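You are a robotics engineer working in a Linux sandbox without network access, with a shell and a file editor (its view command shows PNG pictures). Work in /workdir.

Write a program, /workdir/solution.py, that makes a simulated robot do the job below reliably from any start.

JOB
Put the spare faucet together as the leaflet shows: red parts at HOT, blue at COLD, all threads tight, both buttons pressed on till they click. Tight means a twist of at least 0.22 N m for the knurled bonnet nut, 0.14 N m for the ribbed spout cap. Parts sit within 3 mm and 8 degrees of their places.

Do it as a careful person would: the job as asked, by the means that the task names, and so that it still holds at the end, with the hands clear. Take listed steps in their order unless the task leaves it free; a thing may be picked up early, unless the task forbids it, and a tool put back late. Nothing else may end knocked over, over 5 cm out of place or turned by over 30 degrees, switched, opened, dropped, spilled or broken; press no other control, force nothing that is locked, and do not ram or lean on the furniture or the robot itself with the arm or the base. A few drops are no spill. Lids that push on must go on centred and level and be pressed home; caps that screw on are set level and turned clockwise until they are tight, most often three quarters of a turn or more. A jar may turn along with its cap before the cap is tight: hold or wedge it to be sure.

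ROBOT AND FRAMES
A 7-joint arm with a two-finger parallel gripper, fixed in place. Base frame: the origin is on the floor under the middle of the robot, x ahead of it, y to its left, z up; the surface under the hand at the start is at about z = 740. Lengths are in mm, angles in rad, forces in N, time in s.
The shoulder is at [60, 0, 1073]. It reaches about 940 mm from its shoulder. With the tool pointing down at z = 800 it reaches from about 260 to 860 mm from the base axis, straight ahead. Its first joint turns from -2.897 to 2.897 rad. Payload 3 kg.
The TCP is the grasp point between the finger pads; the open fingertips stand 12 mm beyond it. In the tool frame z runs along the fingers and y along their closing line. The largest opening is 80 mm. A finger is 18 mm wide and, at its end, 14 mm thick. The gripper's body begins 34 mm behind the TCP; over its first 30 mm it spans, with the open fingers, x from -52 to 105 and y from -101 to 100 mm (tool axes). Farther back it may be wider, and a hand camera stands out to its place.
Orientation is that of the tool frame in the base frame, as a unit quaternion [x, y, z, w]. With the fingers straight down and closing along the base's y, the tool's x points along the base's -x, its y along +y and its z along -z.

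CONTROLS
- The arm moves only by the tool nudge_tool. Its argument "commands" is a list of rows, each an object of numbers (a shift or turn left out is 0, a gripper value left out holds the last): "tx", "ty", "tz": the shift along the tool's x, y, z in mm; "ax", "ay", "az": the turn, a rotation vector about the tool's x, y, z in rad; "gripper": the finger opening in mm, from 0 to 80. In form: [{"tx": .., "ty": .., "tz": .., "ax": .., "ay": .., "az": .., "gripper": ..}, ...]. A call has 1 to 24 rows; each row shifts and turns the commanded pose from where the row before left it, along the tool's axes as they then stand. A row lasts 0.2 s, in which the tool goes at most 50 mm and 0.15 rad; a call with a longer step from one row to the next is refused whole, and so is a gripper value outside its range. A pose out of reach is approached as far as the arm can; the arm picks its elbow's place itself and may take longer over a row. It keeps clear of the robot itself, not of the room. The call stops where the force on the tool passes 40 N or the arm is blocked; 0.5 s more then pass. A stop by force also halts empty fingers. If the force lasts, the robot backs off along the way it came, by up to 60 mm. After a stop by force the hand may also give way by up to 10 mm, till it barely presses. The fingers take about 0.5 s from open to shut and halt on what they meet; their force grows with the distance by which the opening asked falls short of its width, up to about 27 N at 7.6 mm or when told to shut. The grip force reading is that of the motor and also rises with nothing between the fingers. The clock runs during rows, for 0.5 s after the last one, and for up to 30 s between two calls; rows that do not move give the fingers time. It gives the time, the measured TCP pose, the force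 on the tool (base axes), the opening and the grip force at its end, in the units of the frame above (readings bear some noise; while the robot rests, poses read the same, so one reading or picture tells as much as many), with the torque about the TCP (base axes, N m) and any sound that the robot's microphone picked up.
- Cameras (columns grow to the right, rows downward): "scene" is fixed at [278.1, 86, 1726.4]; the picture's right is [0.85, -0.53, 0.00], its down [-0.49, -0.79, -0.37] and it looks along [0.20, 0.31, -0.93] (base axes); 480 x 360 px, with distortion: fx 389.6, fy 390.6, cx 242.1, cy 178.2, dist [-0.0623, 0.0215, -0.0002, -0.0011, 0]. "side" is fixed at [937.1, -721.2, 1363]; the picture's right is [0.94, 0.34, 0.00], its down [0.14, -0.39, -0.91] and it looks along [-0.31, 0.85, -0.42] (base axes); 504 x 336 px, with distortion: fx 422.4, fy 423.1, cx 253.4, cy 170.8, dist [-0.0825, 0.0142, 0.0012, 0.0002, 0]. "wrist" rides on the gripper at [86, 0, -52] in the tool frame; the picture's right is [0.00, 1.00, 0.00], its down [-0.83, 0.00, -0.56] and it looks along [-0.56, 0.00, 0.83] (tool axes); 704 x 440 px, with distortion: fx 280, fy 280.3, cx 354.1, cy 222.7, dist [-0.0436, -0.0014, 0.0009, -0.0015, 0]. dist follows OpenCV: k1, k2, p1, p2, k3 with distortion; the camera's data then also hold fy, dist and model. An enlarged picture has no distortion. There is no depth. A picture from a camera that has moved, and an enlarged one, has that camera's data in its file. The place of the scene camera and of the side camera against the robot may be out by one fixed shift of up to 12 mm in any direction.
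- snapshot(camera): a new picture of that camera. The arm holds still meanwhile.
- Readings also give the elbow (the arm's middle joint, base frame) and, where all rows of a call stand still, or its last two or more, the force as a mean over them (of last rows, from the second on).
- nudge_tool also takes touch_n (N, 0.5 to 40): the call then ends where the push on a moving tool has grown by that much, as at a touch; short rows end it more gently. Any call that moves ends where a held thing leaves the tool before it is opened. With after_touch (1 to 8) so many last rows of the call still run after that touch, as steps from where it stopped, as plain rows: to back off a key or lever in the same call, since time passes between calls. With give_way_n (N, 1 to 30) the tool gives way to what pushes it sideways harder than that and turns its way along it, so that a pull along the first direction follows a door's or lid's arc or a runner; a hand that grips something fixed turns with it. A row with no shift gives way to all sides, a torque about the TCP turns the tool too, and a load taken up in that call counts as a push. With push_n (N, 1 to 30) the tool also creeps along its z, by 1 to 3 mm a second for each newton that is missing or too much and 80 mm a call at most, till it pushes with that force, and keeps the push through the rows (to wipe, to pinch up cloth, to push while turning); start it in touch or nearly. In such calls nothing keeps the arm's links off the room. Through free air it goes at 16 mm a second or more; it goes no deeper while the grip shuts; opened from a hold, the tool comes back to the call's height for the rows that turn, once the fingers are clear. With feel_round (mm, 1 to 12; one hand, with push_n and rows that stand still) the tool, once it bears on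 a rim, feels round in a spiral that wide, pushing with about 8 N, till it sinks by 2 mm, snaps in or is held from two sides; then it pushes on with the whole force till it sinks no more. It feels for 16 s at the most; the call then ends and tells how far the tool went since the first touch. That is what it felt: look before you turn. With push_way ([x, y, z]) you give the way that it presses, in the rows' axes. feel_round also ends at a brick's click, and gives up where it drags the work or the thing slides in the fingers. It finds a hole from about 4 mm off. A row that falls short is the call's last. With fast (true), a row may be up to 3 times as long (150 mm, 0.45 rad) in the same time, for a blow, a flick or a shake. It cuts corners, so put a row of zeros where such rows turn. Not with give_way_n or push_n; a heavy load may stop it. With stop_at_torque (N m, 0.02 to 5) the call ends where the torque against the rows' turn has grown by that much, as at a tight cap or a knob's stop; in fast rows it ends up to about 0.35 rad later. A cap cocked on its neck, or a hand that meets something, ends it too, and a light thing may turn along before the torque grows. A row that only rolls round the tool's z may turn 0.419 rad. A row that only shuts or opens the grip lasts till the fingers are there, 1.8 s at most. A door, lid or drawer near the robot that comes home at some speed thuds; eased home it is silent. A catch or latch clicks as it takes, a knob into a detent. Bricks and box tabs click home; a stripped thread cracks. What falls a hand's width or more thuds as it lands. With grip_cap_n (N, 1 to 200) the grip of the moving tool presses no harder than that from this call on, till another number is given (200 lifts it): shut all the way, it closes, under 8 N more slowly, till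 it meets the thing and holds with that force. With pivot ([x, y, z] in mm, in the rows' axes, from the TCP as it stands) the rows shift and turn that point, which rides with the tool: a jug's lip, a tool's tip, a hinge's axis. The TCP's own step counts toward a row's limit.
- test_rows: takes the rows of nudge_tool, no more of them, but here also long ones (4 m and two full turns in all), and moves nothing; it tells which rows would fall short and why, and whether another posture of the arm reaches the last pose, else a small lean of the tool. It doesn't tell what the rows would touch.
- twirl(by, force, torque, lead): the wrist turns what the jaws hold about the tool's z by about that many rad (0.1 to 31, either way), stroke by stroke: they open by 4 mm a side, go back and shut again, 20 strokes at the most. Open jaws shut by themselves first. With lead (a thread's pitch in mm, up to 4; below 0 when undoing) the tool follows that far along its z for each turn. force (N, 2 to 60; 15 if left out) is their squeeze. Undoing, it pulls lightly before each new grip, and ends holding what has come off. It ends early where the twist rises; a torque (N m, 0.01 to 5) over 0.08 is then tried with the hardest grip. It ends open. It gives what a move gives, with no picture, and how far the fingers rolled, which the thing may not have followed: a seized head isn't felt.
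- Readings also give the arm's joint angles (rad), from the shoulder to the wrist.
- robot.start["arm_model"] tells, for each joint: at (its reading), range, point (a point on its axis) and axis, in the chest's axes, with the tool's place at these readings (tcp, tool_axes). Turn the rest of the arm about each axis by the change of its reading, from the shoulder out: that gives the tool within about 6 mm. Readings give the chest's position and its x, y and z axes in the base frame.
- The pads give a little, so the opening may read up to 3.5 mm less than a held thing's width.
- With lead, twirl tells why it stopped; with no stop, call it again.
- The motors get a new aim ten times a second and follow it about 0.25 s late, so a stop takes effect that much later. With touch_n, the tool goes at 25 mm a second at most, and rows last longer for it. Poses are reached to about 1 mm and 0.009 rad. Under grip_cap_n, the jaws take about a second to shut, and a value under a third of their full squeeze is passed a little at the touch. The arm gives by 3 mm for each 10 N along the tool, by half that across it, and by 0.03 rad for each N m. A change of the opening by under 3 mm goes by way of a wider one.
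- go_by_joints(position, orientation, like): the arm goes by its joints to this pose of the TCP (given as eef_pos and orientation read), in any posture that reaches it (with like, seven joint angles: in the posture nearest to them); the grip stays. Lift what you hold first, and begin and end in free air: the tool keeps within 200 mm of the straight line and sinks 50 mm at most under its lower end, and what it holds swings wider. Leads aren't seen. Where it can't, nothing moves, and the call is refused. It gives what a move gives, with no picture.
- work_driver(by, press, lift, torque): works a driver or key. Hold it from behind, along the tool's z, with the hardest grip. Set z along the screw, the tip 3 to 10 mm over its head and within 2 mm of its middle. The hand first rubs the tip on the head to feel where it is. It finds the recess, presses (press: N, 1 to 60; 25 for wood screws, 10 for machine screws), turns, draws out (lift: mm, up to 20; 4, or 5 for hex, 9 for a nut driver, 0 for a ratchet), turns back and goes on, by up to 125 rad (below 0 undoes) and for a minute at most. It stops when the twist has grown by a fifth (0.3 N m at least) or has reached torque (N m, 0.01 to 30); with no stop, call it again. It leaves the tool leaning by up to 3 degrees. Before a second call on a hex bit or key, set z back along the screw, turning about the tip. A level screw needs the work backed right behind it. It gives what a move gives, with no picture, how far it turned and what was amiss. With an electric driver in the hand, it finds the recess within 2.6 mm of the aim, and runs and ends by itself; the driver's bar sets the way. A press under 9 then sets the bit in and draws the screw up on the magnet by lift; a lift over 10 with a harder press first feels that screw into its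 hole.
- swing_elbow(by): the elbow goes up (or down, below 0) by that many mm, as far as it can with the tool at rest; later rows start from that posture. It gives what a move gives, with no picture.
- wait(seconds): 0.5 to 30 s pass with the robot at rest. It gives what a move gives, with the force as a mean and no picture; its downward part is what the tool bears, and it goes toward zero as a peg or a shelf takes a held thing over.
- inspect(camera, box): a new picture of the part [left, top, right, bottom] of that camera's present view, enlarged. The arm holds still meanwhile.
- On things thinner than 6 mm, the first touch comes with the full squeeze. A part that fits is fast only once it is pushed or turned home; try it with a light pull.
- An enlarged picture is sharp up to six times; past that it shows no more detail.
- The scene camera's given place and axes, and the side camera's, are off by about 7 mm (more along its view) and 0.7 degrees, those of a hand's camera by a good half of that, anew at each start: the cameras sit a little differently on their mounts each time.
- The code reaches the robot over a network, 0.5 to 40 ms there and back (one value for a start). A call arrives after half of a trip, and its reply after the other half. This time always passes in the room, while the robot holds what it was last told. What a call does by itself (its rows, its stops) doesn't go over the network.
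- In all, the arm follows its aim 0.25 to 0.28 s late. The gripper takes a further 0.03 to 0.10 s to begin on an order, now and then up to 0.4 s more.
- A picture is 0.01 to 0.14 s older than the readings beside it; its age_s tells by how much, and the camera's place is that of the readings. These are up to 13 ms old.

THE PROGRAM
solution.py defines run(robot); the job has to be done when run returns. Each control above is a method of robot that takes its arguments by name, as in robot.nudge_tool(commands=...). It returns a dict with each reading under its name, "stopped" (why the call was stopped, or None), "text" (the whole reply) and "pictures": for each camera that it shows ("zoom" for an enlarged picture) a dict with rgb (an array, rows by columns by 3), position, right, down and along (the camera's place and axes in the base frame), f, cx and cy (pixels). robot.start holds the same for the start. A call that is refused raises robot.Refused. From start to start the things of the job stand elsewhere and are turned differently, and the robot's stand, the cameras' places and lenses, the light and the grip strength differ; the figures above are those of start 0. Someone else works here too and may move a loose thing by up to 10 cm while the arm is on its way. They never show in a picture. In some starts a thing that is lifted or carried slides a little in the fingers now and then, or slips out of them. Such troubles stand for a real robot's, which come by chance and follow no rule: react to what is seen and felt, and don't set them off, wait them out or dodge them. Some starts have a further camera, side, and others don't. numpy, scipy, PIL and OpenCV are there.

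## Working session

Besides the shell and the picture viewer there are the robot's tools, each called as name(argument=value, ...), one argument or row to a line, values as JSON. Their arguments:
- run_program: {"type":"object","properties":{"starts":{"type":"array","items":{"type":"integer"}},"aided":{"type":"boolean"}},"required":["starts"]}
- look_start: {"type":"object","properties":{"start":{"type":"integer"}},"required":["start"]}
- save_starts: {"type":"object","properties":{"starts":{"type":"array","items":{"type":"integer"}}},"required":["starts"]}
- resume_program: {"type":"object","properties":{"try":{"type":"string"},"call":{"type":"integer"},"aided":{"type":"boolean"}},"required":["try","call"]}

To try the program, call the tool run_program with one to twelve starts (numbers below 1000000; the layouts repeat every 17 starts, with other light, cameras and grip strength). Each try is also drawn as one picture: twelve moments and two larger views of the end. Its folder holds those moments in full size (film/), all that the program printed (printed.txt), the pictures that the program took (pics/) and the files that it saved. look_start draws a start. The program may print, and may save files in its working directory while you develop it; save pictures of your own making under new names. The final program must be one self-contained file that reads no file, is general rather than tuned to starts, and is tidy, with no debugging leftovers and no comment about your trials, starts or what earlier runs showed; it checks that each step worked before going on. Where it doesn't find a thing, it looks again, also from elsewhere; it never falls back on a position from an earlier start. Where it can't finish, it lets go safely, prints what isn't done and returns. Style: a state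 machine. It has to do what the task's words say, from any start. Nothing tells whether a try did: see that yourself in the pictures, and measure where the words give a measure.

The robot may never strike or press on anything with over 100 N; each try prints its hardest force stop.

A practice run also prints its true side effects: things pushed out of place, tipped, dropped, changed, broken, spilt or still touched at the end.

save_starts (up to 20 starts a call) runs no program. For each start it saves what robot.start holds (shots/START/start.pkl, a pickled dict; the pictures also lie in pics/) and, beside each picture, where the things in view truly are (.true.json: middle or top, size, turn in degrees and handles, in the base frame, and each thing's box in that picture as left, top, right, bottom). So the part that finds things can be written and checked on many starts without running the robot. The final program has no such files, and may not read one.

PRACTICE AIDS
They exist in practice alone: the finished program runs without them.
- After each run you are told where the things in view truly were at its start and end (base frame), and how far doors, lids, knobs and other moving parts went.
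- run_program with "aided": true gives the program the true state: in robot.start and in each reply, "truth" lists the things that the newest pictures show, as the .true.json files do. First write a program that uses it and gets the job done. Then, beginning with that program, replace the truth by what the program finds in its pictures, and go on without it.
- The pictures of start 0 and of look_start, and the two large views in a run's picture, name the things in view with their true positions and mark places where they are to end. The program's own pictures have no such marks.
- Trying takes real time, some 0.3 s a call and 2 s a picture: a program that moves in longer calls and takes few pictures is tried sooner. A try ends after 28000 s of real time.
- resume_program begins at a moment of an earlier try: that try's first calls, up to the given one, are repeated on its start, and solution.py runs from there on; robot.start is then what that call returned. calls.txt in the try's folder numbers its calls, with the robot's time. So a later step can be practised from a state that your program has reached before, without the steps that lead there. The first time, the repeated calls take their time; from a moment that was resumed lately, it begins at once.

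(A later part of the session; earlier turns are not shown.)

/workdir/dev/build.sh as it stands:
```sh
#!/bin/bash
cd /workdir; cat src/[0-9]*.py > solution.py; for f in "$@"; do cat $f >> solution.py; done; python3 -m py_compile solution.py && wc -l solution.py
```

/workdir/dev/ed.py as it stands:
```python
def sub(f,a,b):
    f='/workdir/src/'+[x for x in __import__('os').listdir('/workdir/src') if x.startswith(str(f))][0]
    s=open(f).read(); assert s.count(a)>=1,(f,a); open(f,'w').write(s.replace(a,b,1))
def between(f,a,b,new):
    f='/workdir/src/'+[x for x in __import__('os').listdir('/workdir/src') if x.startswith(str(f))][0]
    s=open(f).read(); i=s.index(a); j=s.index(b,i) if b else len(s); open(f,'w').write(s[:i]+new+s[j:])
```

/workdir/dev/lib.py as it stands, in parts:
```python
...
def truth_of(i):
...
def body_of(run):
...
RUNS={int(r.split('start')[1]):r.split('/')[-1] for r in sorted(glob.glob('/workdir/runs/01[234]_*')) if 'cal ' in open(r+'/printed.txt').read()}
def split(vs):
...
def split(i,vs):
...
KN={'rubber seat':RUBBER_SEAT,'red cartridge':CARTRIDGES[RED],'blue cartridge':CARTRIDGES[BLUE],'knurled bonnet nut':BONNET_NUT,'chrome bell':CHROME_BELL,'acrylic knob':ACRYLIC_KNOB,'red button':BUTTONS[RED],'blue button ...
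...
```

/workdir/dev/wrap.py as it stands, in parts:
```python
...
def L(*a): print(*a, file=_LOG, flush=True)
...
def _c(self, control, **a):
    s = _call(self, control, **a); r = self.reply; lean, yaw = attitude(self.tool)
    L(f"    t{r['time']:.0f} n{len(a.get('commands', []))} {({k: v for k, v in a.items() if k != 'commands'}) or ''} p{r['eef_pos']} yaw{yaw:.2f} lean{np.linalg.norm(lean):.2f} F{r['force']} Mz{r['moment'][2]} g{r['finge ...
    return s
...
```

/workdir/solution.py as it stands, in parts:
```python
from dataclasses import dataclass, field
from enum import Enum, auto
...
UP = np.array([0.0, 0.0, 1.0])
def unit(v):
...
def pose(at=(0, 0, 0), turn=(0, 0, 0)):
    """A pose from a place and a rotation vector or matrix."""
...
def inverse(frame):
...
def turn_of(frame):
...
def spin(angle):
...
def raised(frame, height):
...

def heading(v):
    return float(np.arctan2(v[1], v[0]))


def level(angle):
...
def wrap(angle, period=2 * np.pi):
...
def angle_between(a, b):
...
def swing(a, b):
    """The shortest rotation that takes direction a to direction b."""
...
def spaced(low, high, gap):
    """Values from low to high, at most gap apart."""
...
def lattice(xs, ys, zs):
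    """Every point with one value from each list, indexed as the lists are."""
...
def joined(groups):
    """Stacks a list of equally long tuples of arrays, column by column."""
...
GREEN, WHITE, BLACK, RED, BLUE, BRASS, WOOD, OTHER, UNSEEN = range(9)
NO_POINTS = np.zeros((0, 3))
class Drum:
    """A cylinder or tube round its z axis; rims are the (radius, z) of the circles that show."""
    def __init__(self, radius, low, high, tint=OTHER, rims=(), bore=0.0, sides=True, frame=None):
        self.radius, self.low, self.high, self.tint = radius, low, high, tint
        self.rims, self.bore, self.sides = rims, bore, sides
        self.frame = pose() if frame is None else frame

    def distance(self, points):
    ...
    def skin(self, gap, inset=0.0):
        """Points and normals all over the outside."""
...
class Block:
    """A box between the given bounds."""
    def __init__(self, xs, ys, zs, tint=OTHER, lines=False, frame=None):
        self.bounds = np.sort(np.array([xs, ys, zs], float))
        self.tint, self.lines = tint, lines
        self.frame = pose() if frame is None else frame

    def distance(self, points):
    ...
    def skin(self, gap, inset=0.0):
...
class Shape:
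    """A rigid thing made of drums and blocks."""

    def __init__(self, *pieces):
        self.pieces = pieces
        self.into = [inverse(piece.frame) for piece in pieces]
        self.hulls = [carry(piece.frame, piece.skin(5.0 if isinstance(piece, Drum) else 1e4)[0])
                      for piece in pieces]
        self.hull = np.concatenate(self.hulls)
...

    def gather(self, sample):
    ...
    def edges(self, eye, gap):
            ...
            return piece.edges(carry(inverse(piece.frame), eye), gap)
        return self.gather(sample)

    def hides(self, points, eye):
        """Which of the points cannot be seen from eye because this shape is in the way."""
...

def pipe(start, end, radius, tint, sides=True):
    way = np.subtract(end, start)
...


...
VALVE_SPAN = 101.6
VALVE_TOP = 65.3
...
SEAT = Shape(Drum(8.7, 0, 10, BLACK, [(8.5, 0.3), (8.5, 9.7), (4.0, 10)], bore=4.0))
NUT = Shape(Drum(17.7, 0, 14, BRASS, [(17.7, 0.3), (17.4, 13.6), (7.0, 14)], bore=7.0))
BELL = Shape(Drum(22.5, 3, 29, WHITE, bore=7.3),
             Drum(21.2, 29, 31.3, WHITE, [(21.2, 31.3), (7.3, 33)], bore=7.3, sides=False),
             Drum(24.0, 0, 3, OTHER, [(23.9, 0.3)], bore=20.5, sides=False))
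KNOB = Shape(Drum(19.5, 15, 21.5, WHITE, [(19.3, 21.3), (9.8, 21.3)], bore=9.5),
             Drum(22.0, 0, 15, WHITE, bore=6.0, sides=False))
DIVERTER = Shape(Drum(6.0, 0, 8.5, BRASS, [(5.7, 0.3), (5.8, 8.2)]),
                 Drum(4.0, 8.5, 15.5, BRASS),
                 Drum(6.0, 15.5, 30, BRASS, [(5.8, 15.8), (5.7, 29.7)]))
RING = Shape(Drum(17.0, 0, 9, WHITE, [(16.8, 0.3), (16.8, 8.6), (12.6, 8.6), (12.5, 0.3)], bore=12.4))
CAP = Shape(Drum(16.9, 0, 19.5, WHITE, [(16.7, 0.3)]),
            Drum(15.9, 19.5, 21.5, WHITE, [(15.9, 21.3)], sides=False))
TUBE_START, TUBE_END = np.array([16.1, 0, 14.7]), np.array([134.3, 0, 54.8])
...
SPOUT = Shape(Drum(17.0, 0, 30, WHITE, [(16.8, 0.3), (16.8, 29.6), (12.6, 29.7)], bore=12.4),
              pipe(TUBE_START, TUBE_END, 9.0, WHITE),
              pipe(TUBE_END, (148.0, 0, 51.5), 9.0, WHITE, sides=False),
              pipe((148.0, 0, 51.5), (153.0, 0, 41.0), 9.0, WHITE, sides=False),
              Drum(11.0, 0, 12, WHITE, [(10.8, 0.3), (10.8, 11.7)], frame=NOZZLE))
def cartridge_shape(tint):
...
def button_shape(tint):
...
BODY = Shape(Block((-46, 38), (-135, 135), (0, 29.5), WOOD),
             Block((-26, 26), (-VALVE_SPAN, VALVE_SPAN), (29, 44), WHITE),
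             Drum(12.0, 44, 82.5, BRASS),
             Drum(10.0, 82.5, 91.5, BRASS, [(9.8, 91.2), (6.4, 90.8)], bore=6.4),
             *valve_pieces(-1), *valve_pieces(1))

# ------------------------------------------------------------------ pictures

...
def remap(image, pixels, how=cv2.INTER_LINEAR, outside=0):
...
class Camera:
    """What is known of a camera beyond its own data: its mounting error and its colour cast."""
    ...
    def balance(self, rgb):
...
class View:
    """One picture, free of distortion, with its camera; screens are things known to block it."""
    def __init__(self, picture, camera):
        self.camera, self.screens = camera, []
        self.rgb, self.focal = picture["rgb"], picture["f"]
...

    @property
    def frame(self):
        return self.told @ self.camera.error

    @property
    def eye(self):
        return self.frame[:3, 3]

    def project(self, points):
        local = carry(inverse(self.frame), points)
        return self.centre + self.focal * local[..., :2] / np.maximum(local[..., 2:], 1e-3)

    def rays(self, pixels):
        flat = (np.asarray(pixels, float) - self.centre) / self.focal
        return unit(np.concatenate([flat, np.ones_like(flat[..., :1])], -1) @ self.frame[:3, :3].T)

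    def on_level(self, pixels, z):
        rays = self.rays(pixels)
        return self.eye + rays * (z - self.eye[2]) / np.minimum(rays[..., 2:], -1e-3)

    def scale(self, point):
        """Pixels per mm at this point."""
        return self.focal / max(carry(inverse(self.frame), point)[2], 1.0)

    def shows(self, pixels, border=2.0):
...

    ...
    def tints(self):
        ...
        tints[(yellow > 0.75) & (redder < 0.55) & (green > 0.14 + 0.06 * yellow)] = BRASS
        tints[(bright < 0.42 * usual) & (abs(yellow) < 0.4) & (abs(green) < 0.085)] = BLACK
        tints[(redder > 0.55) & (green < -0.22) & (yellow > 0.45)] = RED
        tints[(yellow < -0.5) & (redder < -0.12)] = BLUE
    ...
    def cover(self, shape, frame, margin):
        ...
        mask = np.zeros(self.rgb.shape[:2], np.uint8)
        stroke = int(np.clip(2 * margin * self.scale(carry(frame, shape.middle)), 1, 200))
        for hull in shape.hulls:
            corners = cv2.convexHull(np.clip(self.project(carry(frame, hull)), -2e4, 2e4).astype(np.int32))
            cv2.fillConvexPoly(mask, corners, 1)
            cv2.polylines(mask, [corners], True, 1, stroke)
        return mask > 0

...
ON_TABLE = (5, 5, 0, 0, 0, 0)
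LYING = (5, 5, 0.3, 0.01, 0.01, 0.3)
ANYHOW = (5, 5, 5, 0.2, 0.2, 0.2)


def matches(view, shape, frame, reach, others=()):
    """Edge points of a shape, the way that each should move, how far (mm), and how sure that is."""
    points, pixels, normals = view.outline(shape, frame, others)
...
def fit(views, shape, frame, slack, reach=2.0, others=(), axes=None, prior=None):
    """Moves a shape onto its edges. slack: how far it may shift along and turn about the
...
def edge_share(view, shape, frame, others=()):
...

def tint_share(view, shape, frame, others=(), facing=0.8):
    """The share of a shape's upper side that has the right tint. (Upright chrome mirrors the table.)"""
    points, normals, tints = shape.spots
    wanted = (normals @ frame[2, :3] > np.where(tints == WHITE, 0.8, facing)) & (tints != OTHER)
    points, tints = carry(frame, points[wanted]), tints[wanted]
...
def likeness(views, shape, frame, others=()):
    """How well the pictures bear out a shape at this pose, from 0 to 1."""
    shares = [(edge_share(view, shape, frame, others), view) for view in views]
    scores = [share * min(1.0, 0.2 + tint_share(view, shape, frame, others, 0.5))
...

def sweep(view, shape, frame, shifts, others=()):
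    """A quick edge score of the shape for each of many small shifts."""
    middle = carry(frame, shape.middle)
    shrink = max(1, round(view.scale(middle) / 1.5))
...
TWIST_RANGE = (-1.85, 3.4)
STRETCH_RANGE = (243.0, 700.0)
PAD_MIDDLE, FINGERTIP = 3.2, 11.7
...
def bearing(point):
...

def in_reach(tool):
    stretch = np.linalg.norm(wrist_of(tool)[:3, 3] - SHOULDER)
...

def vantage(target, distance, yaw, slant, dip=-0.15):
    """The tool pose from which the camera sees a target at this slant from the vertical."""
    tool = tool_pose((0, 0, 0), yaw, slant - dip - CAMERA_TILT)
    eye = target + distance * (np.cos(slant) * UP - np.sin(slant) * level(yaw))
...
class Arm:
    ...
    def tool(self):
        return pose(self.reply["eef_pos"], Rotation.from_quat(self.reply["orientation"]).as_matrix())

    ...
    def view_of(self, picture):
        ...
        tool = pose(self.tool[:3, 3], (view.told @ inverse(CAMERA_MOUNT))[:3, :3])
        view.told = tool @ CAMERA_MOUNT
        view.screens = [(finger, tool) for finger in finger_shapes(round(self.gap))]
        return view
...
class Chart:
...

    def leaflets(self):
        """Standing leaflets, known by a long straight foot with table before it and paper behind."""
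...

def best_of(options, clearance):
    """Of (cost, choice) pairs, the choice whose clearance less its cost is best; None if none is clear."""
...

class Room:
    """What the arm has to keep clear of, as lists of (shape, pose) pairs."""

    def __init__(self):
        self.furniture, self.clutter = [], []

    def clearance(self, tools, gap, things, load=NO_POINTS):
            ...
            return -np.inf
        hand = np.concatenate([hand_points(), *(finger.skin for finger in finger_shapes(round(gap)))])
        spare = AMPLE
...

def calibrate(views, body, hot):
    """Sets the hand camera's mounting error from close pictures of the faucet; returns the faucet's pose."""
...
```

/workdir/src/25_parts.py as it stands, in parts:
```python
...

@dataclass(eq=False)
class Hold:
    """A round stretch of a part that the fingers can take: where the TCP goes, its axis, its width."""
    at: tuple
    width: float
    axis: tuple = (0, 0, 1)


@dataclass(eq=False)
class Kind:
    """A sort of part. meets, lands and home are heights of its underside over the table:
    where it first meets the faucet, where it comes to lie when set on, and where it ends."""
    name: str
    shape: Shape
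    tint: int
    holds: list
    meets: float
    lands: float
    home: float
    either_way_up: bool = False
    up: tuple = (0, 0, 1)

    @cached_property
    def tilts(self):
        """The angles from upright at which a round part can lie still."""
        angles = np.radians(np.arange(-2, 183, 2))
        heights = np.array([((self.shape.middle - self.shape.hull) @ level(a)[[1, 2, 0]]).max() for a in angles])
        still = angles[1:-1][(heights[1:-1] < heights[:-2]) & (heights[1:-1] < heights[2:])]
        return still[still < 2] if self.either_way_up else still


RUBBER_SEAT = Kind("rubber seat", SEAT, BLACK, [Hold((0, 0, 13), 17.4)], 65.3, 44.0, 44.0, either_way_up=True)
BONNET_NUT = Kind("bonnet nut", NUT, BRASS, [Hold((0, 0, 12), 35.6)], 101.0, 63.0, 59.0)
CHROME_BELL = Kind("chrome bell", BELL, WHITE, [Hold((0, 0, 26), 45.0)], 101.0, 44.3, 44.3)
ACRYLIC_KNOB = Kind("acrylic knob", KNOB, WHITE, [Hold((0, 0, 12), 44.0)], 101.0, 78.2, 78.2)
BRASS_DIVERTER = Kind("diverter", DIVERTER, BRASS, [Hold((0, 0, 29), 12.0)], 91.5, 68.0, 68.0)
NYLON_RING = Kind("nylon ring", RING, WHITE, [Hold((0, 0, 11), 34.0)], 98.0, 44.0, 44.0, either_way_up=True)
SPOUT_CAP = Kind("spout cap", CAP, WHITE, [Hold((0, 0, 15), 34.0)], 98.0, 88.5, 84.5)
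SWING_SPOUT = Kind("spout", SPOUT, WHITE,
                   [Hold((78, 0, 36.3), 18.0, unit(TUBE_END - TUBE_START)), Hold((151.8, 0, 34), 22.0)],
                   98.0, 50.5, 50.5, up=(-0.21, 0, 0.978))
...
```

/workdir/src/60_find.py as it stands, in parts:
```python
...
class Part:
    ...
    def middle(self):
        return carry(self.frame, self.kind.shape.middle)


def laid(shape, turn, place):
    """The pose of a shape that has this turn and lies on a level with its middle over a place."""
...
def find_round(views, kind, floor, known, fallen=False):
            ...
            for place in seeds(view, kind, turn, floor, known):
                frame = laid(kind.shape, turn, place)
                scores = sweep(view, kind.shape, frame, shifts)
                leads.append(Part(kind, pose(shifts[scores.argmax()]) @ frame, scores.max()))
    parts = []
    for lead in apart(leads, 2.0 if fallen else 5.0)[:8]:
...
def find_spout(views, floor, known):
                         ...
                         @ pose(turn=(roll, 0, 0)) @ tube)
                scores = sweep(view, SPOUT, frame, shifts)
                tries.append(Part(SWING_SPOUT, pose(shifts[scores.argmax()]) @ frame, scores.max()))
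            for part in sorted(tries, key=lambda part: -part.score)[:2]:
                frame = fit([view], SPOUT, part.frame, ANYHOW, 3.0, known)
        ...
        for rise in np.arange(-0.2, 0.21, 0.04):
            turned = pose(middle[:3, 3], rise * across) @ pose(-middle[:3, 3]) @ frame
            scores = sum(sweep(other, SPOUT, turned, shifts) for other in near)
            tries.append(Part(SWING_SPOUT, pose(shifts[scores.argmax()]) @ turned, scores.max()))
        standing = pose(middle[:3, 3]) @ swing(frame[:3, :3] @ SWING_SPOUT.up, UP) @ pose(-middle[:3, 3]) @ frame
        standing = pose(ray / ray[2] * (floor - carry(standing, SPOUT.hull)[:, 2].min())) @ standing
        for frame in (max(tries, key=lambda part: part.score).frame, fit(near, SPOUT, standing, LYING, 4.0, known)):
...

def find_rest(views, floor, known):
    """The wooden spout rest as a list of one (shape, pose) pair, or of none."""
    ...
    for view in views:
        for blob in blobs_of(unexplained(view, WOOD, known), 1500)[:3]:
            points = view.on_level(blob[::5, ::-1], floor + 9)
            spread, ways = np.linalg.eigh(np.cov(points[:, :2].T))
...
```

View /workdir/view/a.png

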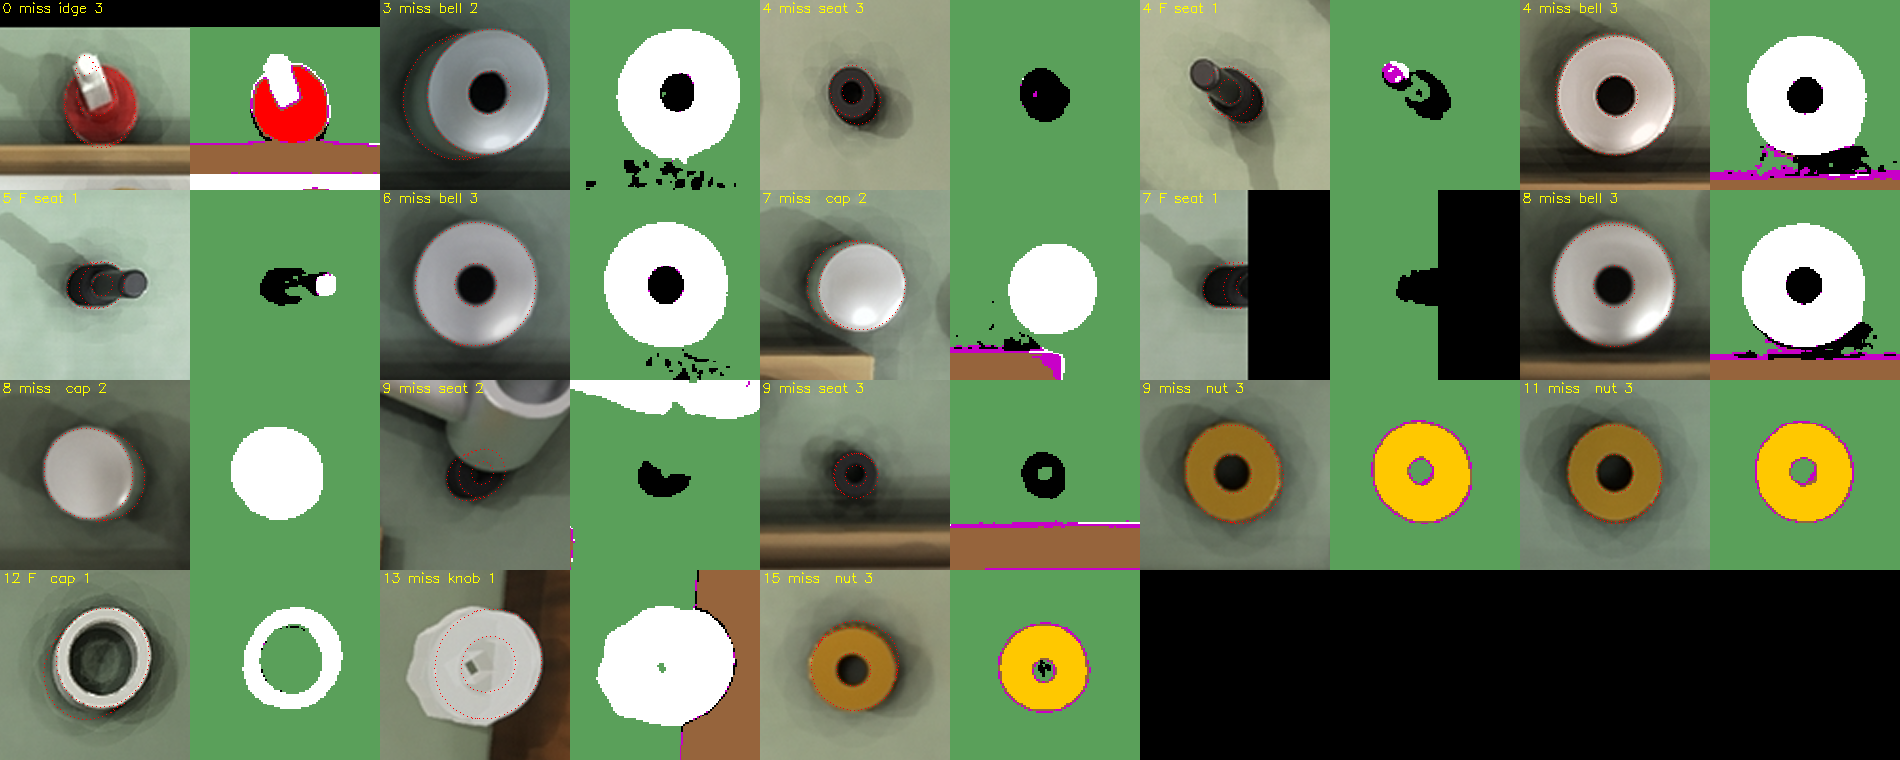

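```bash
cd /workdir && python3 - <<'EOF'
exec(open('/workdir/dev/ed.py').read())
sub(10,'from dataclasses import dataclass, field','from collections import Counter\nfrom dataclasses import dataclass')
sub(10,'def heading(v)','''def turned(frame, about, turn):
    """A pose after a turn (a rotation vector) about a point."""
    return pose(about, turn) @ pose(-np.asarray(about)) @ frame


def heading(v)''')
sub(20,'''        self.rims, self.bore, self.sides = rims, bore, sides
''','''        self.rims, self.bore, self.sides = rims, bore, sides
        self.grain = 5.0
''')
sub(20,'''        self.tint, self.lines = tint, lines
''','''        self.tint, self.lines = tint, lines
        self.grain = np.ptp(self.bounds, axis=1).max() / 10
''')
sub(20,'''    """A rigid thing made of drums and blocks."""

    def __init__(self, *pieces):
        self.pieces = pieces
''','''    """A rigid thing made of drums and blocks; loops are further edges that show, as closed polygons."""

    def __init__(self, *pieces, loops=()):
        self.pieces, self.loops = pieces, loops
''')
sub(20,'''piece.skin(5.0 if isinstance(piece, Drum) else 1e4)[0])
                      for piece in pieces]''','''piece.skin(piece.grain)[0]) for piece in pieces]''')
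sub(20,'''        return self.gather(sample)
''','''        sides = [(loop, np.roll(loop, -1, 0) - loop) for loop in self.loops]
        return joined([self.gather(sample), *((start + side / 2, unit(side)) for start, side in sides)])
''')
sub(20,'def pipe(','''def square(side, z):
    steps = np.linspace(-side / 2, side / 2, 8, endpoint=False)
    return np.concatenate([carry(spin(k * np.pi / 2), lattice([side / 2], steps, [z])[0, :, 0]) for k in range(4)])


def lobes(count, inner, outer, z):
    angles = np.linspace(0, 2 * np.pi, 12 * count, endpoint=False)
    radii = inner + (outer - inner) * np.sin(count * angles / 2) ** 2
    return np.stack([radii * np.cos(angles), radii * np.sin(angles), z + 0 * angles], 1)


def pipe(''')
sub(25,'Drum(22.0, 0, 15, WHITE, bore=6.0, sides=False))','''Drum(21.5, 0, 15, WHITE, bore=4.6, sides=False),
             loops=[square(8.7, 15.0), square(8.7, 1.0), lobes(8, 20.8, 22.8, 8.0)])
STEM = Shape(Block((-4, 4), (-4, 4), (23.5, 38.7), WHITE, lines=True), Drum(3.0, 38.7, 46.5, WHITE, sides=False))''')
between(25,'@dataclass(eq=False)\nclass Hold',None,'''@dataclass(eq=False)
class Hold:
    """A round stretch of a part that the pads can take, and how far beyond the TCP it then lies."""
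    at: tuple
    depth: float
    width: float
    axis: tuple = (0, 0, 1)


@dataclass(eq=False)
class Kind:
    """A sort of part. Heights of its underside over the table: where it first meets the faucet,
    where it has surely entered, where it lands when let go, and where it is home.
    ways: in how many turns about its axis it may go on."""
    name: str
    shape: Shape
    tint: int
    holds: list
    meets: float
    entered: float
    lands: float
    home: float
    ways: int = 24
    either_way_up: bool = False
    up: tuple = (0, 0, 1)

    @cached_property
    def tilts(self):
        """The angles from upright at which a round part can lie still."""
        angles = np.radians(np.arange(-2, 183, 2))
        heights = np.array([((self.shape.middle - self.shape.hull) @ level(a)[[1, 2, 0]]).max() for a in angles])
        still = angles[1:-1][(heights[1:-1] < heights[:-2]) & (heights[1:-1] < heights[2:])]
        return still[still < 2] if self.either_way_up else still


def waist(height, depth, width):
    return [Hold((0, 0, height), depth, width)]


RUBBER_SEAT = Kind("rubber seat", SEAT, BLACK, waist(7.5, 9, 17.4), 65.3, 64, 44, 44, either_way_up=True)
BONNET_NUT = Kind("bonnet nut", NUT, BRASS, waist(8.5, 6.5, 35.6), 101, 65, 63, 59)
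CHROME_BELL = Kind("chrome bell", BELL, WHITE, waist(23, 7, 45), 101, 48, 44.3, 44.3)
ACRYLIC_KNOB = Kind("acrylic knob", KNOB, WHITE, waist(9, 6, 44), 101, 81, 78.2, 78.2, ways=4)
BRASS_DIVERTER = Kind("diverter", DIVERTER, BRASS, waist(25, 7, 12), 91.5, 77, 68, 68)
NYLON_RING = Kind("nylon ring", RING, WHITE, waist(5.7, 8.3, 34), 98, 56, 44, 44, either_way_up=True)
SPOUT_CAP = Kind("spout cap", CAP, WHITE, waist(12.5, 5.5, 34), 98, 90, 88.2, 84.5)
SWING_SPOUT = Kind("spout", SPOUT, WHITE,
                   [Hold((78, 0, 36.3), 3.2, 18, unit(TUBE_END - TUBE_START)), Hold((151.8, 0, 34), 6, 22)],
                   98, 55, 50.5, 50.5, ways=1, up=(-0.21, 0, 0.978))
COLOURS = {RED: "red", BLUE: "blue"}
CARTRIDGES = {tint: Kind(f"{name} cartridge", cartridge_shape(tint), tint, waist(20, 8, 13), 65.3, 57, 54.2, 54.2)
              for tint, name in COLOURS.items()}
BUTTONS = {tint: Kind(f"{name} button", button_shape(tint), tint, waist(10, 8, 18), 101, 98, 95.8, 94)
           for tint, name in COLOURS.items()}
''')
sub(30,'''            corners = cv2.convexHull(np.clip(self.project(carry(frame, hull)), -2e4, 2e4).astype(np.int32))
            cv2.fillConvexPoly(mask, corners, 1)
            cv2.polylines(mask, [corners], True, 1, stroke)
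''','''            pixels = self.project(carry(frame, hull))
            pixels = pixels[self.shows(pixels, -5000)]
            if len(pixels):
                corners = cv2.convexHull(pixels.astype(np.int32))
                cv2.fillConvexPoly(mask, corners, 1)
                cv2.polylines(mask, [corners], True, 1, stroke)
''')
sub(30,'1, 200))','1, 40))')
sub(30,'''        tints[(bright < 0.42 * usual) & (abs(yellow) < 0.4) & (abs(green) < 0.085)] = BLACK
''','''        tints[(bright < (0.56 - 2 * np.clip(green, 0, 0.17)) * usual) & (abs(yellow) < 0.4)] = BLACK
''')
between(30,'    shares = [(edge_share','\n\ndef sweep','''    edges = [share for view in views for share in [edge_share(view, shape, frame, others)] if share is not None]
    if not edges:
        return 0.0
    return float(np.mean(edges) * min(1.0, 0.15 + max(tint_share(view, shape, frame, others) for view in views)))
''')
sub(30,', others=(), facing=0.8):',', others=()):')
sub(30,'0.8, facing))','0.8, 0.5))')
sub(60,'''            turned = pose(middle[:3, 3], rise * across) @ pose(-middle[:3, 3]) @ frame
            scores = sum(sweep(other, SPOUT, turned, shifts) for other in near)
            tries.append(Part(SWING_SPOUT, pose(shifts[scores.argmax()]) @ turned, scores.max()))
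        standing = pose(middle[:3, 3]) @ swing(frame[:3, :3] @ SWING_SPOUT.up, UP) @ pose(-middle[:3, 3]) @ frame
''','''            tries.append(swept(near, SWING_SPOUT, turned(frame, middle[:3, 3], rise * across), shifts))
        standing = turned(frame, middle[:3, 3], turn_of(swing(frame[:3, :3] @ SWING_SPOUT.up, UP)))
''')
sub(60,'''                scores = sweep(view, SPOUT, frame, shifts)
                tries.append(Part(SWING_SPOUT, pose(shifts[scores.argmax()]) @ frame, scores.max()))
''','''                tries.append(swept([view], SWING_SPOUT, frame, shifts))
''')
sub(60,'''                frame = laid(kind.shape, turn, place)
                scores = sweep(view, kind.shape, frame, shifts)
                leads.append(Part(kind, pose(shifts[scores.argmax()]) @ frame, scores.max()))
''','''                leads.append(swept([view], kind, laid(kind.shape, turn, place), shifts, known))
''')
sub(60,'''def laid(''','''    @property
    def tilt(self):
        return angle_between(self.frame[:3, :3] @ self.kind.up, UP)

    def gap_to(self, other):
        return distance_to([other.thing], carry(self.frame, self.kind.shape.skin))


def swept(views, kind, frame, shifts, others=()):
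    """The part at the one of these shifts where its edges match best."""
    scores = sum(sweep(view, kind.shape, frame, shifts, others) for view in views)
    return Part(kind, pose(shifts[scores.argmax()]) @ frame, scores.max())


def quarter_turn(views, shape, frame, others):
    """A shape with fourfold symmetry, turned about its axis to where its edges match best."""
    frames = [frame @ spin(angle) for angle in np.radians(np.arange(0, 90, 2.5))]
    frame = max(frames, key=lambda at: sum(edge_share(view, shape, at, others) or 0 for view in views))
    return fit(views, shape, frame, (0.5, 0.5, 0, 0, 0, 0.1), 0.6, others)


def laid(''')
sub(60,'self.kind.shape.middle)\n\n\n    @property','self.kind.shape.middle)\n\n    @property')
sub(60,'''        for blob in blobs_of(unexplained(view, WOOD, known), 1500)[:3]:
''','''        wood = unexplained(view, WOOD, known).astype(np.uint8)
        for blob in blobs_of(cv2.morphologyEx(opened(wood, 4) * wood, cv2.MORPH_CLOSE, np.ones((35, 35))), 1500)[:3]:
''')
between(50,'def best_of','\n\nclass Room','''def best_of(options, *clearances):
    """Of (cost, choice) pairs, the choice whose least clearance less its cost is best; None if none is clear."""
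    best, top = None, -np.inf
    for cost, choice in sorted(options, key=lambda option: option[0]):
        spare = AMPLE
        for clearance in clearances:
            if spare > max(top + cost, 0):
                spare = min(spare, clearance(choice))
        if spare > max(top + cost, 0):
            best, top = choice, spare - cost
    return best
''')
between(50,'        hand = np.concatenate([hand_points()',None,'''        fingers = np.concatenate([load, *(finger.skin for finger in finger_shapes(round(gap)))])
        spare = AMPLE
        for tool in tools:
            tips, hand = carry(tool, fingers), carry(tool, hand_points())
            if tips[len(load):, 2].min() < TABLE + 1 or hand[:, 2].min() < TABLE + 3:
                return -np.inf
            arm = np.concatenate([tips, hand, carry(wrist_of(tool), FOREARM_POINTS)])
            hand = hand[hand[:, 2] < TABLE + 150]
            spare = min(spare, distance_to(self.furniture, arm) / 2 - 3,
                        distance_to(things, tips, 12) - 1, distance_to(things, hand, 14) - 3,
                        max(distance_to(self.clutter, np.concatenate([tips, hand]), AMPLE), 0.1))
            if spare <= 0:
                break
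        return spare
''')
EOF
cat > src/65_bench.py <<'EOF'


# ----------------------------------------------------------------- the bench

class Trouble(Exception):
    """A move or a check went wrong; the message tells how."""


class Bench:
    """The arm among the things on the table: what is known of them, and how to get about."""

    def __init__(self, robot):
        self.arm, self.room = Arm(robot), Room()
        self.body, self.chart = None, None
        self.leaflets, self.rest = [], []
        self.loose, self.fitted, self.mistakes = [], [], []

    @property
    def floor(self):
        """The height of the table as the hand camera sees it."""
        return self.body[2, 3]

    @property
    def ahead(self):
        return heading(self.body[:3, 0])

    def things(self, without=None):
        return [(BODY, self.body), *self.rest, *(part.thing for part in self.fitted + self.loose if part is not without)]

    def turning(self, tool):
        """How far the wrist has to turn to get to a pose."""
        return abs(twist_of(tool) - twist_of(self.arm.aim))

    def travel(self, goal, load=NO_POINTS, gap=None):
        """Goes to a pose through free air, no higher and no further round than it must."""
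        start, width, things = self.arm.aim, max(self.arm.gap, gap or 0), self.things()
        middle = carry(self.body, (-120, 0, 0))
        middle += level(bearing(middle)) * max(0, 450 - np.linalg.norm((middle - SHOULDER)[:2]))
        routes = [(0.0, [goal])]
        for extra in (0, 30, 60, 100, 160):
            height = max(start[2, 3], goal[2, 3]) + extra
            up, over = (backed(tool, (tool[2, 3] - height) / min(tool[2, 2], -0.7)) for tool in (start, goal))
            routes.append((1 + extra / 40, [up, over, goal]))
            for share in (0, 1):
                turns = [pose((*middle[:2], height)) @ spin(share * wrap(bearing(middle) - bearing(tool[:3, 3])))
                         @ pose(turn=tool[:3, :3]) for tool in (up, over)]
                routes.append((4 + extra / 40, [up, *turns, over, goal]))

        def clearance(route):
            path = [tool for a, b in zip([start, *route], route) for tool in glide(a, b, 15.0, 0.15)]
            path = [raised(tool, -8) for tool in path if np.linalg.norm(tool - start) > 0.1]
            if not all(in_reach(tool, slack=1) for tool in path):
                return -np.inf
            return self.room.clearance(path, width, things, load) + 2

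        route = best_of(routes, clearance)
        if route is None:
            raise Trouble("there is no clear way for the hand")
        self.go(*route, gap=gap, settle=1)

    def go(self, *goals, **options):
        """A move that nothing should stop."""
        stopped = self.arm.move(*goals, **options)
        short = np.linalg.norm(self.arm.tool[:3, 3] - goals[-1][:3, 3])
        if short > 2.5:
            self.arm.aim = self.arm.tool
        if stopped or short > 12:
            raise Trouble(f"a move fell short ({stopped or 'out of reach'})")

    def view_from(self, target, distance, wishes):
        """Takes the camera to the best of some (cost, yaw, slant) views of a target; tells if one was clear."""
        tools = [(cost, vantage(target, distance, yaw, slant)) for cost, yaw, slant in wishes]
        tool = best_of([(cost + 0.5 * self.turning(tool), tool) for cost, tool in tools if in_reach(tool, slack=-1)],
                       lambda tool: self.room.clearance([raised(tool, -15)], 80, self.things()) - 3)
        if tool is not None:
            self.travel(tool, gap=80)
        return tool is not None

    def view_from_above(self, target, distance, squarely=0.0):
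        """squarely: how much it matters that the picture lies along the table."""
        return self.view_from(target, distance, [(15 * slant + squarely * abs(np.sin(turn)), self.ahead + turn, slant)
                                                 for turn in np.arange(12) * np.pi / 6
                                                 for slant in (0.0, 0.15, 0.3, 0.5, 0.7)])

    def view_about(self, target, distance, yaw, slant):
        return self.view_from(target, distance, [(6 * abs(turn) + 20 * abs(more), yaw + turn, slant + more)
                                                 for turn in np.arange(-0.9, 1, 0.3) for more in (0, -0.15, 0.15)])

    def look_round(self, target, distance, radius, slant):
        """Pictures of a place from up to three sides."""
        turns = (-1.4, 0.7, 2.8) if twist_of(self.arm.aim) < 0.7 else (2.8, 0.7, -1.4)
        return [self.arm.look(target, radius) for turn in turns
                if self.view_about(target, distance, bearing(target) + turn, slant)]

    def survey(self, width=400.0, spacing=230.0):
        """Pictures of the table from above, to this width on both sides of the faucet."""
        low, high = np.maximum(self.chart.low + (110, 150), (-310, -width)), self.chart.high - 150
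        ys = spaced(low[1], min(high[1], width), spacing)
        targets = [carry(self.body, (x, y, 0)) for row, x in enumerate(spaced(low[0], width - 340, spacing)[::-1])
                   for y in ys[::(-1) ** row]]
        return [self.arm.look(target, 155) for target in targets if self.view_from_above(target, 300, squarely=4)]

    def draw_chart(self, views):
        self.chart = Chart(self.body, views)
        self.leaflets = self.chart.leaflets()
        self.room.furniture = self.chart.walls() + self.leaflets

    def take_stock(self, views, wanted):
        """Finds the wanted parts (a Counter of kinds) afresh where these views show the table."""
        self.loose = [part for part in self.loose if not showing(views, *part.thing)]
        known = [(BODY, self.body), *self.leaflets, *(part.thing for part in self.fitted)]
        self.rest = find_rest(views, self.floor, known) or self.rest

        def admit(finds):
            parts, self.loose = self.loose + finds, []
            for part in sorted(parts, key=lambda part: -part.score):
                if (part.score > 0.35 and sum(other.kind is part.kind for other in self.loose) < wanted[part.kind]
                        and not any(part.near(other) for other in self.mistakes if other.kind is part.kind)
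                        and not any(part.near(other) or part.gap_to(other) < -2.5 for other in self.loose)):
                    self.loose.append(part)

        def sure():
            return [part for part in self.loose if part.score > 0.52]

        def missing():
            return wanted - Counter(part.kind for part in sure())

        if SWING_SPOUT in missing():
            admit([part for part in find_spout(views, self.floor, known) if part.score > 0.52])
        for fallen in (False, True):
            others = known + self.rest + [part.thing for part in sure()]
            admit([part for kind in missing() if kind is not SWING_SPOUT
                   for part in find_round(views, kind, self.floor, others, fallen)])
        unseen = [box for box in self.room.clutter if not showing(views, *box)]
        self.room.clutter = unseen + Chart(self.body, views).clutter(self.things() + self.leaflets)

    def free_spots(self, part, turn):
        """Roomy places near a part where it could be set down with this tilt, as (cost, pose) pairs."""
        shape, low, high = part.kind.shape, self.chart.low, self.chart.high
        local = lattice(np.arange(low[0], high[0], 10), np.arange(low[1], high[1], 10), [8])[:, :, 0]
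        grid = carry(self.body, local)
        free = np.min([other.distance(carry(inverse(frame), grid))
                       for other, frame in self.things(part) + self.room.clutter + self.room.furniture], axis=0)
        free = np.minimum(free, np.minimum(local[..., :2] - low, (100, high[1]) - local[..., :2]).min(-1) - 30)
        places = grid[::2, ::2].reshape(-1, 3) - 8 * UP
        far = (np.linalg.norm(places - part.middle, axis=1) / 60
               + np.maximum(abs(np.linalg.norm((places - SHOULDER)[:, :2], axis=1) - 500) - 70, 0) / 12)
        spots = []
        for yaw in np.arange(12) * np.pi / 6:
            frame = laid(shape, spin(yaw) @ turn, np.zeros(3))
            points = carry(inverse(self.body), places[:, None] + carry(frame, shape.hull[::11]))
            spare = remap(free.astype(np.float32), (points[..., 1::-1] - low[::-1]) / 10).min(1)
            costs = np.where(spare > 8, far + np.maximum(55 - spare, 0) / 4, np.inf)
            spots += [(costs[k] + 0.3 * abs(wrap(yaw)), pose(places[k]) @ frame)
                      for k in np.argsort(costs)[:3] if np.isfinite(costs[k])]
        return spots


# ---------------------------------------------------------- planning a grasp

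@dataclass(eq=False)
class Grasp:
    """A way to take a part: its pose in the tool's frame, the width held, and the opening before."""
    held: np.ndarray
    width: float
    opening: float

    def tool_at(self, frame):
        return frame @ inverse(self.held)


def lowest(tool, gap):
    """The heights of the lowest point of the fingers, and of the rest of the hand."""
    return (min(carry(tool, finger.hull)[:, 2].min() for finger in finger_shapes(round(gap))),
            carry(tool, hand_points())[:, 2].min())


def grasps_of(part, hold):
    """(cost, grasp) pairs for one hold of a part; the fingers always close level."""
    at, axis = carry(part.frame, hold.at), part.frame[:3, :3] @ hold.axis
    if abs(axis[2]) > 0.99:
        count = min(2 * part.kind.ways, 24)
        yaws, depth = heading(part.frame[:3, 0]) + np.arange(count) * 2 * np.pi / count, hold.depth
    else:
        yaws, depth = heading(axis) + np.array([0, np.pi]), min(hold.depth, 6.0)
    deepest = max(at[2] + depth - FINGERTIP - 1.0, TABLE + 1.8) if abs(axis[2]) > 0.7 else TABLE + 1.8
    options = []
    for yaw in yaws:
        for pitch in 0.105 * np.arange(-8, 7):
            tool = backed(tool_pose(at, yaw, pitch), depth)
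            tool = raised(tool, max(deepest - lowest(tool, hold.width)[0], 0))
            if in_reach(tool) and in_reach(backed(tool, HOVER)):
                options += [(cost, Grasp(inverse(tool) @ part.frame, hold.width, hold.width + wider))
                            for cost, wider in ((0.0, 14), (2.5, 7))]
    return options


HOVER = 70.0


def lean_of(tool):
    return angle_between(tool[:3, 2], -UP)


class Planner:
    """Chooses how to take a part and how to hold the hand where it is to go."""

    def __init__(self, bench, part):
        self.bench, self.part, self.things = bench, part, bench.things(part)
        self.spots = {}

    def room_to_take(self, grasp):
        tool, room = grasp.tool_at(self.part.frame), self.bench.room
        spare = min(room.clearance([tool], grasp.opening, self.things),
                    3 * (distance_to([self.part.thing], carry(tool, hand_points())) - 3))
        if spare <= 0:
            return spare
        way_out = [backed(tool, distance) for distance in (8, 20, 35, HOVER)]
        load = np.concatenate([carry(at @ grasp.held, self.part.kind.shape.hull) for at in way_out])
        return min(spare, room.clearance(way_out, grasp.opening, self.things), 4 * distance_to(self.things, load))

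    def sight_to_take(self, grasp):
        """Counts a part that is hidden from the camera on the way in like a lack of room."""
        eye = carry(backed(grasp.tool_at(self.part.frame), 20), CAMERA_MOUNT[:3, 3])
        points = carry(self.part.frame, self.part.kind.shape.hull[::9])
        hidden = np.any([shape.hides(carry(inverse(frame), points), carry(inverse(frame), eye))
                         for shape, frame in self.things], axis=0)
        return AMPLE - 8 * hidden.mean()

    def seating(self, grasp, seat):
        """The best turn of a seat (a pose on the table under a post) for this grasp, and the room there."""
        kind, twist = self.part.kind, twist_of(grasp.tool_at(self.part.frame))

        def room(frame):
            tools = [grasp.tool_at(raised(frame, height)) for height in (kind.entered, kind.meets + 30)]
            if not all(map(in_reach, tools)):
                return -np.inf
            return 4 * self.bench.room.clearance(tools, grasp.width + 8, self.things)

        frames = [seat @ spin(2 * np.pi * k / kind.ways) for k in range(kind.ways)]
        frame = best_of([(0.3 * abs(twist_of(grasp.tool_at(frame)) - twist), frame) for frame in frames], room)
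        return frame, -np.inf if frame is None else room(frame)

    def to_fit(self, seat):
        """A grasp with which the part can go straight onto its seat, or None."""
        options = []
        for cost, grasp in grasps_of(self.part, self.part.kind.holds[0]) if self.part.tilt < 0.6 else ():
            tool, lean = grasp.tool_at(self.part.frame), lean_of(grasp.tool_at(seat))
            if lean < 0.56:
                options.append((cost + 9 * lean + 3 * lean_of(tool) + 0.4 * self.bench.turning(tool), grasp))
        return best_of(options, self.room_to_take, self.sight_to_take, lambda grasp: self.seating(grasp, seat)[1])

    def righting(self, grasp):
        """The best tilt in which this grasp can set the part down, how far it then drops, and a cost."""
        frame, kind = pose(turn=self.part.frame[:3, :3]), self.part.kind
        whole = turn_of(swing(frame[:3, :3] @ kind.up, UP))
        if self.part.tilt > 2.4:
            tool = grasp.tool_at(frame)
            whole = tool[:3, 1] * np.pi / 2 * np.sign(np.cross(tool[:3, 2], -UP) @ tool[:3, 1] + 1e-6)
        options = []
        for share in (1, 0.94, 0.88, 0.82, 0.76, 0.7, 0):
            turn = pose(turn=share * whole) @ frame
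            tool = grasp.tool_at(laid(kind.shape, turn, np.zeros(3)))
            tips, hand = lowest(tool, grasp.width + 8)
            drop, askew = max(1.8 - tips, 4 - hand, 0), (1 - share) * np.linalg.norm(whole)
            options.append((min(20 * askew, 22) + 0.6 * drop + 2 * lean_of(tool), share, drop, turn))
        cost, _, drop, turn = min(options, key=lambda option: option[0])
        return turn, drop, cost

    def parking(self, grasp):
        """The best pose at which this grasp can set the part down on the table, and the room there."""
        turn, drop, _ = self.righting(grasp)
        key = tuple(np.round(turn[2, :3], 2))
        if key not in self.spots:
            self.spots[key] = self.bench.free_spots(self.part, turn)

        def room(frame):
            tools = [backed(grasp.tool_at(frame), distance) for distance in (0, 30, HOVER)]
            if not all(in_reach(tool, slack=-1) for tool in tools):
                return -np.inf
            return self.bench.room.clearance(tools, grasp.width + 8, self.things)

        frame = best_of([(cost, raised(spot, drop)) for cost, spot in self.spots[key]], room)
        return frame, -np.inf if frame is None else room(frame)

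    def to_park(self):
        """A grasp with which the part can be set down in the open, upright if that can be done; or None."""
        holds = self.part.kind.holds if self.part.tilt > 0.6 else self.part.kind.holds[:1]
        options = [(cost + self.righting(grasp)[2] + 3 * lean_of(tool) + 0.2 * self.bench.turning(tool), grasp)
                   for hold in holds for cost, grasp in grasps_of(self.part, hold)
                   for tool in [grasp.tool_at(self.part.frame)]]
        return best_of(options, self.room_to_take, lambda grasp: self.parking(grasp)[1])
EOF
cat > src/70_job.py <<'EOF'


# ------------------------------------------------------------------- the job

class State(Enum):
    FIND_FAUCET = auto()
    SURVEY = auto()
    CALIBRATE = auto()
    CHOOSE = auto()
    SEARCH = auto()
    LOCATE = auto()
    PLAN = auto()
    APPROACH = auto()
    GRASP = auto()
    PARK = auto()
    CARRY = auto()
    INSERT = auto()
    CHECK = auto()
    SCREW = auto()
    PRESS = auto()
    NEXT_STEP = auto()
    AIM_SPOUT = auto()
    RECOVER = auto()
    WITHDRAW = auto()
    DONE = auto()


HOT, MIDDLE, COLD = 1, 0, -1
POSTS = {HOT: "HOT", MIDDLE: "middle", COLD: "COLD"}
LEAFLET = [(RUBBER_SEAT, HOT), (RUBBER_SEAT, COLD), (CARTRIDGES[RED], HOT), (CARTRIDGES[BLUE], COLD),
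           (BONNET_NUT, HOT), (BONNET_NUT, COLD), (CHROME_BELL, HOT), (CHROME_BELL, COLD),
           (ACRYLIC_KNOB, HOT), (ACRYLIC_KNOB, COLD), (BUTTONS[RED], HOT), (BUTTONS[BLUE], COLD),
           (BRASS_DIVERTER, MIDDLE), (NYLON_RING, MIDDLE), (SWING_SPOUT, MIDDLE), (SPOUT_CAP, MIDDLE)]
TIGHT = {BONNET_NUT: 0.22, SPOUT_CAP: 0.14}
THREAD_LEAD = 1.4
PATIENCE = 8


class Job:
    """The state machine: each state is the method of the same name, and returns the next state."""

    def __init__(self, robot):
        self.robot, self.bench = robot, Bench(robot)
        self.arm = self.bench.arm
        self.steps = list(LEAFLET)
        self.hot_side, self.stems, self.views = 1, {}, []
        self.part = self.grip = self.goal = self.lost_at = None
        self.holding = self.parks = False
        self.tries, self.faults = Counter(), []

    def run(self):
        state = State.FIND_FAUCET
        while state is not State.DONE:
            self.tries[state] += 1
            try:
                state = getattr(self, state.name.lower())()
            except (Trouble, self.robot.Refused) as trouble:
                print(f"{state.name}: {trouble}")
                state = State.DONE if state is State.WITHDRAW else State.RECOVER
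            if state is not State.DONE and (self.tries[State.RECOVER] > PATIENCE or self.tries[state] > 3 * PATIENCE):
                state = State.WITHDRAW
        undone = self.faults + [f"{kind.name} on the {POSTS[post]} post" for kind, post in self.steps]
        print("Not done: " + "; ".join(undone) if undone else "The faucet is put together.")

    @property
    def kind(self):
        return self.steps[0][0]

    @property
    def wanted(self):
        return Counter(kind for kind, _ in self.steps)

    def post(self, which):
        return self.bench.body @ pose((0, which * self.hot_side * VALVE_SPAN, 0))

    @property
    def seat(self):
        """The pose, on the table under this step's post, of the part as it has to be turned."""
        kind, which = self.steps[0]
        return self.post(which) @ spin(self.stems[which] if kind is ACRYLIC_KNOB else np.pi)

    @property
    def load(self):
        return carry(self.grip.held, self.part.kind.shape.hull)

    # ---- getting to know the table

    def find_faucet(self):
        bench, arm, sightings = self.bench, self.arm, []
        bench.go(raised(arm.aim, max(0, TABLE + 330 - arm.aim[2, 3])))
        for name in ("scene", "wrist"):
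            picture = self.robot.snapshot(camera=name)["pictures"][name]
            camera = arm.camera if name == "wrist" else Camera()
            camera.balance(picture["rgb"])
            sightings.append(spot_body(View(picture, camera)))
        sightings = sorted((sighting for sighting in sightings if sighting[1] > 0.03), key=lambda s: -s[1])
        if not sightings:
            bench.go(tool_pose(SHOULDER + 420 * level(bearing(arm.aim[:3, 3]) / 2), attitude(arm.aim)[1]))
            raise Trouble("the faucet is not in sight")
        bench.body = sightings[(self.tries[State.FIND_FAUCET] - 1) % len(sightings)][0]
        bench.view_from_above(carry(bench.body, (-70, 0, 0)), 400, squarely=4)
        self.views = [arm.snapshot()]
        arm.camera.balance(self.views[0].rgb)
        body, self.hot_side = body_by_dots(arm.look(carry(bench.body, 30 * UP), 150), bench.body)
        if body is None:
            raise Trouble("the faucet's red and blue dots are not where it seemed to be")
        bench.body = body
        bench.draw_chart(self.views)
        return State.SURVEY

    def survey(self):
        self.views += self.bench.survey()
        self.bench.draw_chart(self.views)
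        return State.CALIBRATE

    def calibrate(self):
        bench, views = self.bench, []
        tops = [carry(self.post(which), VALVE_TOP * UP) for which in (HOT, COLD)]
        for turn, slant in ((2.6, 0.05), (1.2, 0.45), (0, 0.85), (-1.1, 0.45)):
            if bench.view_about(carry(bench.body, (-20, 0, 45)), 200, bench.ahead + turn, slant):
                views += [self.arm.look(top - 20 * UP - 18 * bench.body[:3, 0], 48) for top in tops]
        for top in tops:
            views += bench.look_round(top, 150, 30, 0.55)
        if len(views) < 6:
            raise Trouble("there is no room to look at the faucet")
        bench.body = calibrate(views, bench.body, self.hot_side)
        if likeness(views, BODY, bench.body) < 0.5:
            raise Trouble("the close pictures of the faucet do not agree")
        bench.draw_chart(self.views)
        bench.take_stock(self.views[1:], self.wanted)
        self.views = None
        return State.CHOOSE

    # ---- getting hold of a part

    def choose(self):
        parts = [part for part in self.bench.loose if part.kind is self.kind]
        if not parts:
            return State.SEARCH
        self.part = max(parts, key=lambda part: part.score - 0.1 * part.tilt)
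        return State.LOCATE

    def search(self):
        """Looks round the place where a part went missing, or else over more and more of the table."""
        bench = self.bench
        if self.lost_at is not None:
            views = bench.look_round(np.array([*self.lost_at[:2], bench.floor]), 290, 150, 0.2)
        else:
            self.tries["survey"] += 1
            if self.tries["survey"] > 3:
                return State.WITHDRAW
            views = bench.survey(340 + 60 * self.tries["survey"], 250 - 30 * self.tries["survey"])
        self.lost_at = None
        bench.take_stock(views, self.wanted)
        return State.CHOOSE

    def lose_part(self):
        self.bench.loose.remove(self.part)
        self.lost_at = self.part.middle
        return State.SEARCH

    def locate(self):
        """Makes sure of a part from close by: from above, and from the sides too unless it plainly stands."""
        bench, part = self.bench, self.part
        size, others = part.kind.shape.size, bench.things(part)
        if part.kind is SWING_SPOUT or not part.stands(bench.floor):
            views = bench.look_round(part.middle, 150 + size, size + 18, 0.4)
        else:
            bench.view_from_above(part.middle, 210)
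            views = [self.arm.look(part.middle, size + 12)]
        seen = find_again(views, part, bench.floor, others)
        if seen.score < SURE:
            if any(part.near(other) for other in self.tries if isinstance(other, Part) and other.kind is part.kind):
                bench.mistakes.append(part)
            self.tries[part] += 1
            return self.lose_part()
        part.frame, part.score = seen.frame, seen.score
        if part.kind is ACRYLIC_KNOB:
            part.frame = quarter_turn(views, KNOB, part.frame, others)
        return State.PLAN

    def plan(self):
        """Takes the part to fit it; or else to set it down handier; or else moves what is in its way."""
        part = self.part
        neighbours = sorted((other for other in self.bench.loose if other is not part), key=part.gap_to)
        if not neighbours or part.gap_to(neighbours[0]) > 1.5 or neighbours[0].middle[2] < part.middle[2] + 5:
            planner = Planner(self.bench, part)
            self.grip = planner.to_fit(self.seat) if part.kind is self.kind else None
            self.parks = self.grip is None
            self.grip = self.grip or planner.to_park()
            if self.grip:
                return State.APPROACH
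        if not neighbours or part.gap_to(neighbours[0]) > 45:
            raise Trouble(f"there is no way to take the {part.kind.name}")
        self.part = neighbours[0]
        return State.LOCATE

    def approach(self):
        bench, part = self.bench, self.part
        tool = self.grip.tool_at(part.frame)
        bench.travel(backed(tool, HOVER), gap=self.grip.opening)
        near = carry(self.grip.held, part.kind.shape.hull)
        bench.go(backed(tool, FINGERTIP + 8 - near[abs(near[:, 0]) < 25, 2].min()), step=20, settle=1)
        seen = find_again([self.look_at(part.kind, part.frame)], part, bench.floor, bench.things(part), shifted=True)
        if seen.score < SURE - 0.12:
            bench.go(backed(tool, HOVER))
            return self.lose_part()
        moved = np.linalg.norm(seen.middle - part.middle)
        if moved > 2.5:
            bench.go(backed(tool, HOVER))
            part.frame = seen.frame
            return State.LOCATE
        return State.GRASP

    def grasp(self):
        bench, arm, part, grip = self.bench, self.arm, self.part, self.grip
        tool = raised(grip.tool_at(part.frame), TABLE - bench.floor)
        arm.trim(backed(tool, (tool[:3, 3] - arm.tool[:3, 3]) @ tool[:3, 2]), within=1.0)
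        if arm.move(tool, step=5, touch_n=5) or arm.trim(tool):
            raise Trouble(f"the fingers met something beside the {part.kind.name}")
        arm.grip(0)
        if abs(arm.gap + 1 - grip.width) > 3.5:
            raise Trouble(f"the fingers did not close on the {part.kind.name}")
        self.holding = True
        bench.loose.remove(part)
        view = self.look_at(part.kind, part.frame)
        held = inverse(view.tool) @ part.frame
        held = pose((0, -carry(held, carry(inverse(grip.held), np.zeros(3)))[1], 0)) @ held
        grip.held = inverse(view.tool) @ fit([view], part.kind.shape, view.tool @ held, JUST_TAKEN, 2.0,
                                             bench.things(), axes=backed(view.tool, -PAD_MIDDLE))
        bench.go(backed(tool, 10), backed(tool, HOVER), step=20)
        return State.PARK if self.parks else State.CARRY

    def look_at(self, kind, frame):
        """A close picture of a part; of the spout, of its hub and the tube next to it."""
        if kind is SWING_SPOUT:
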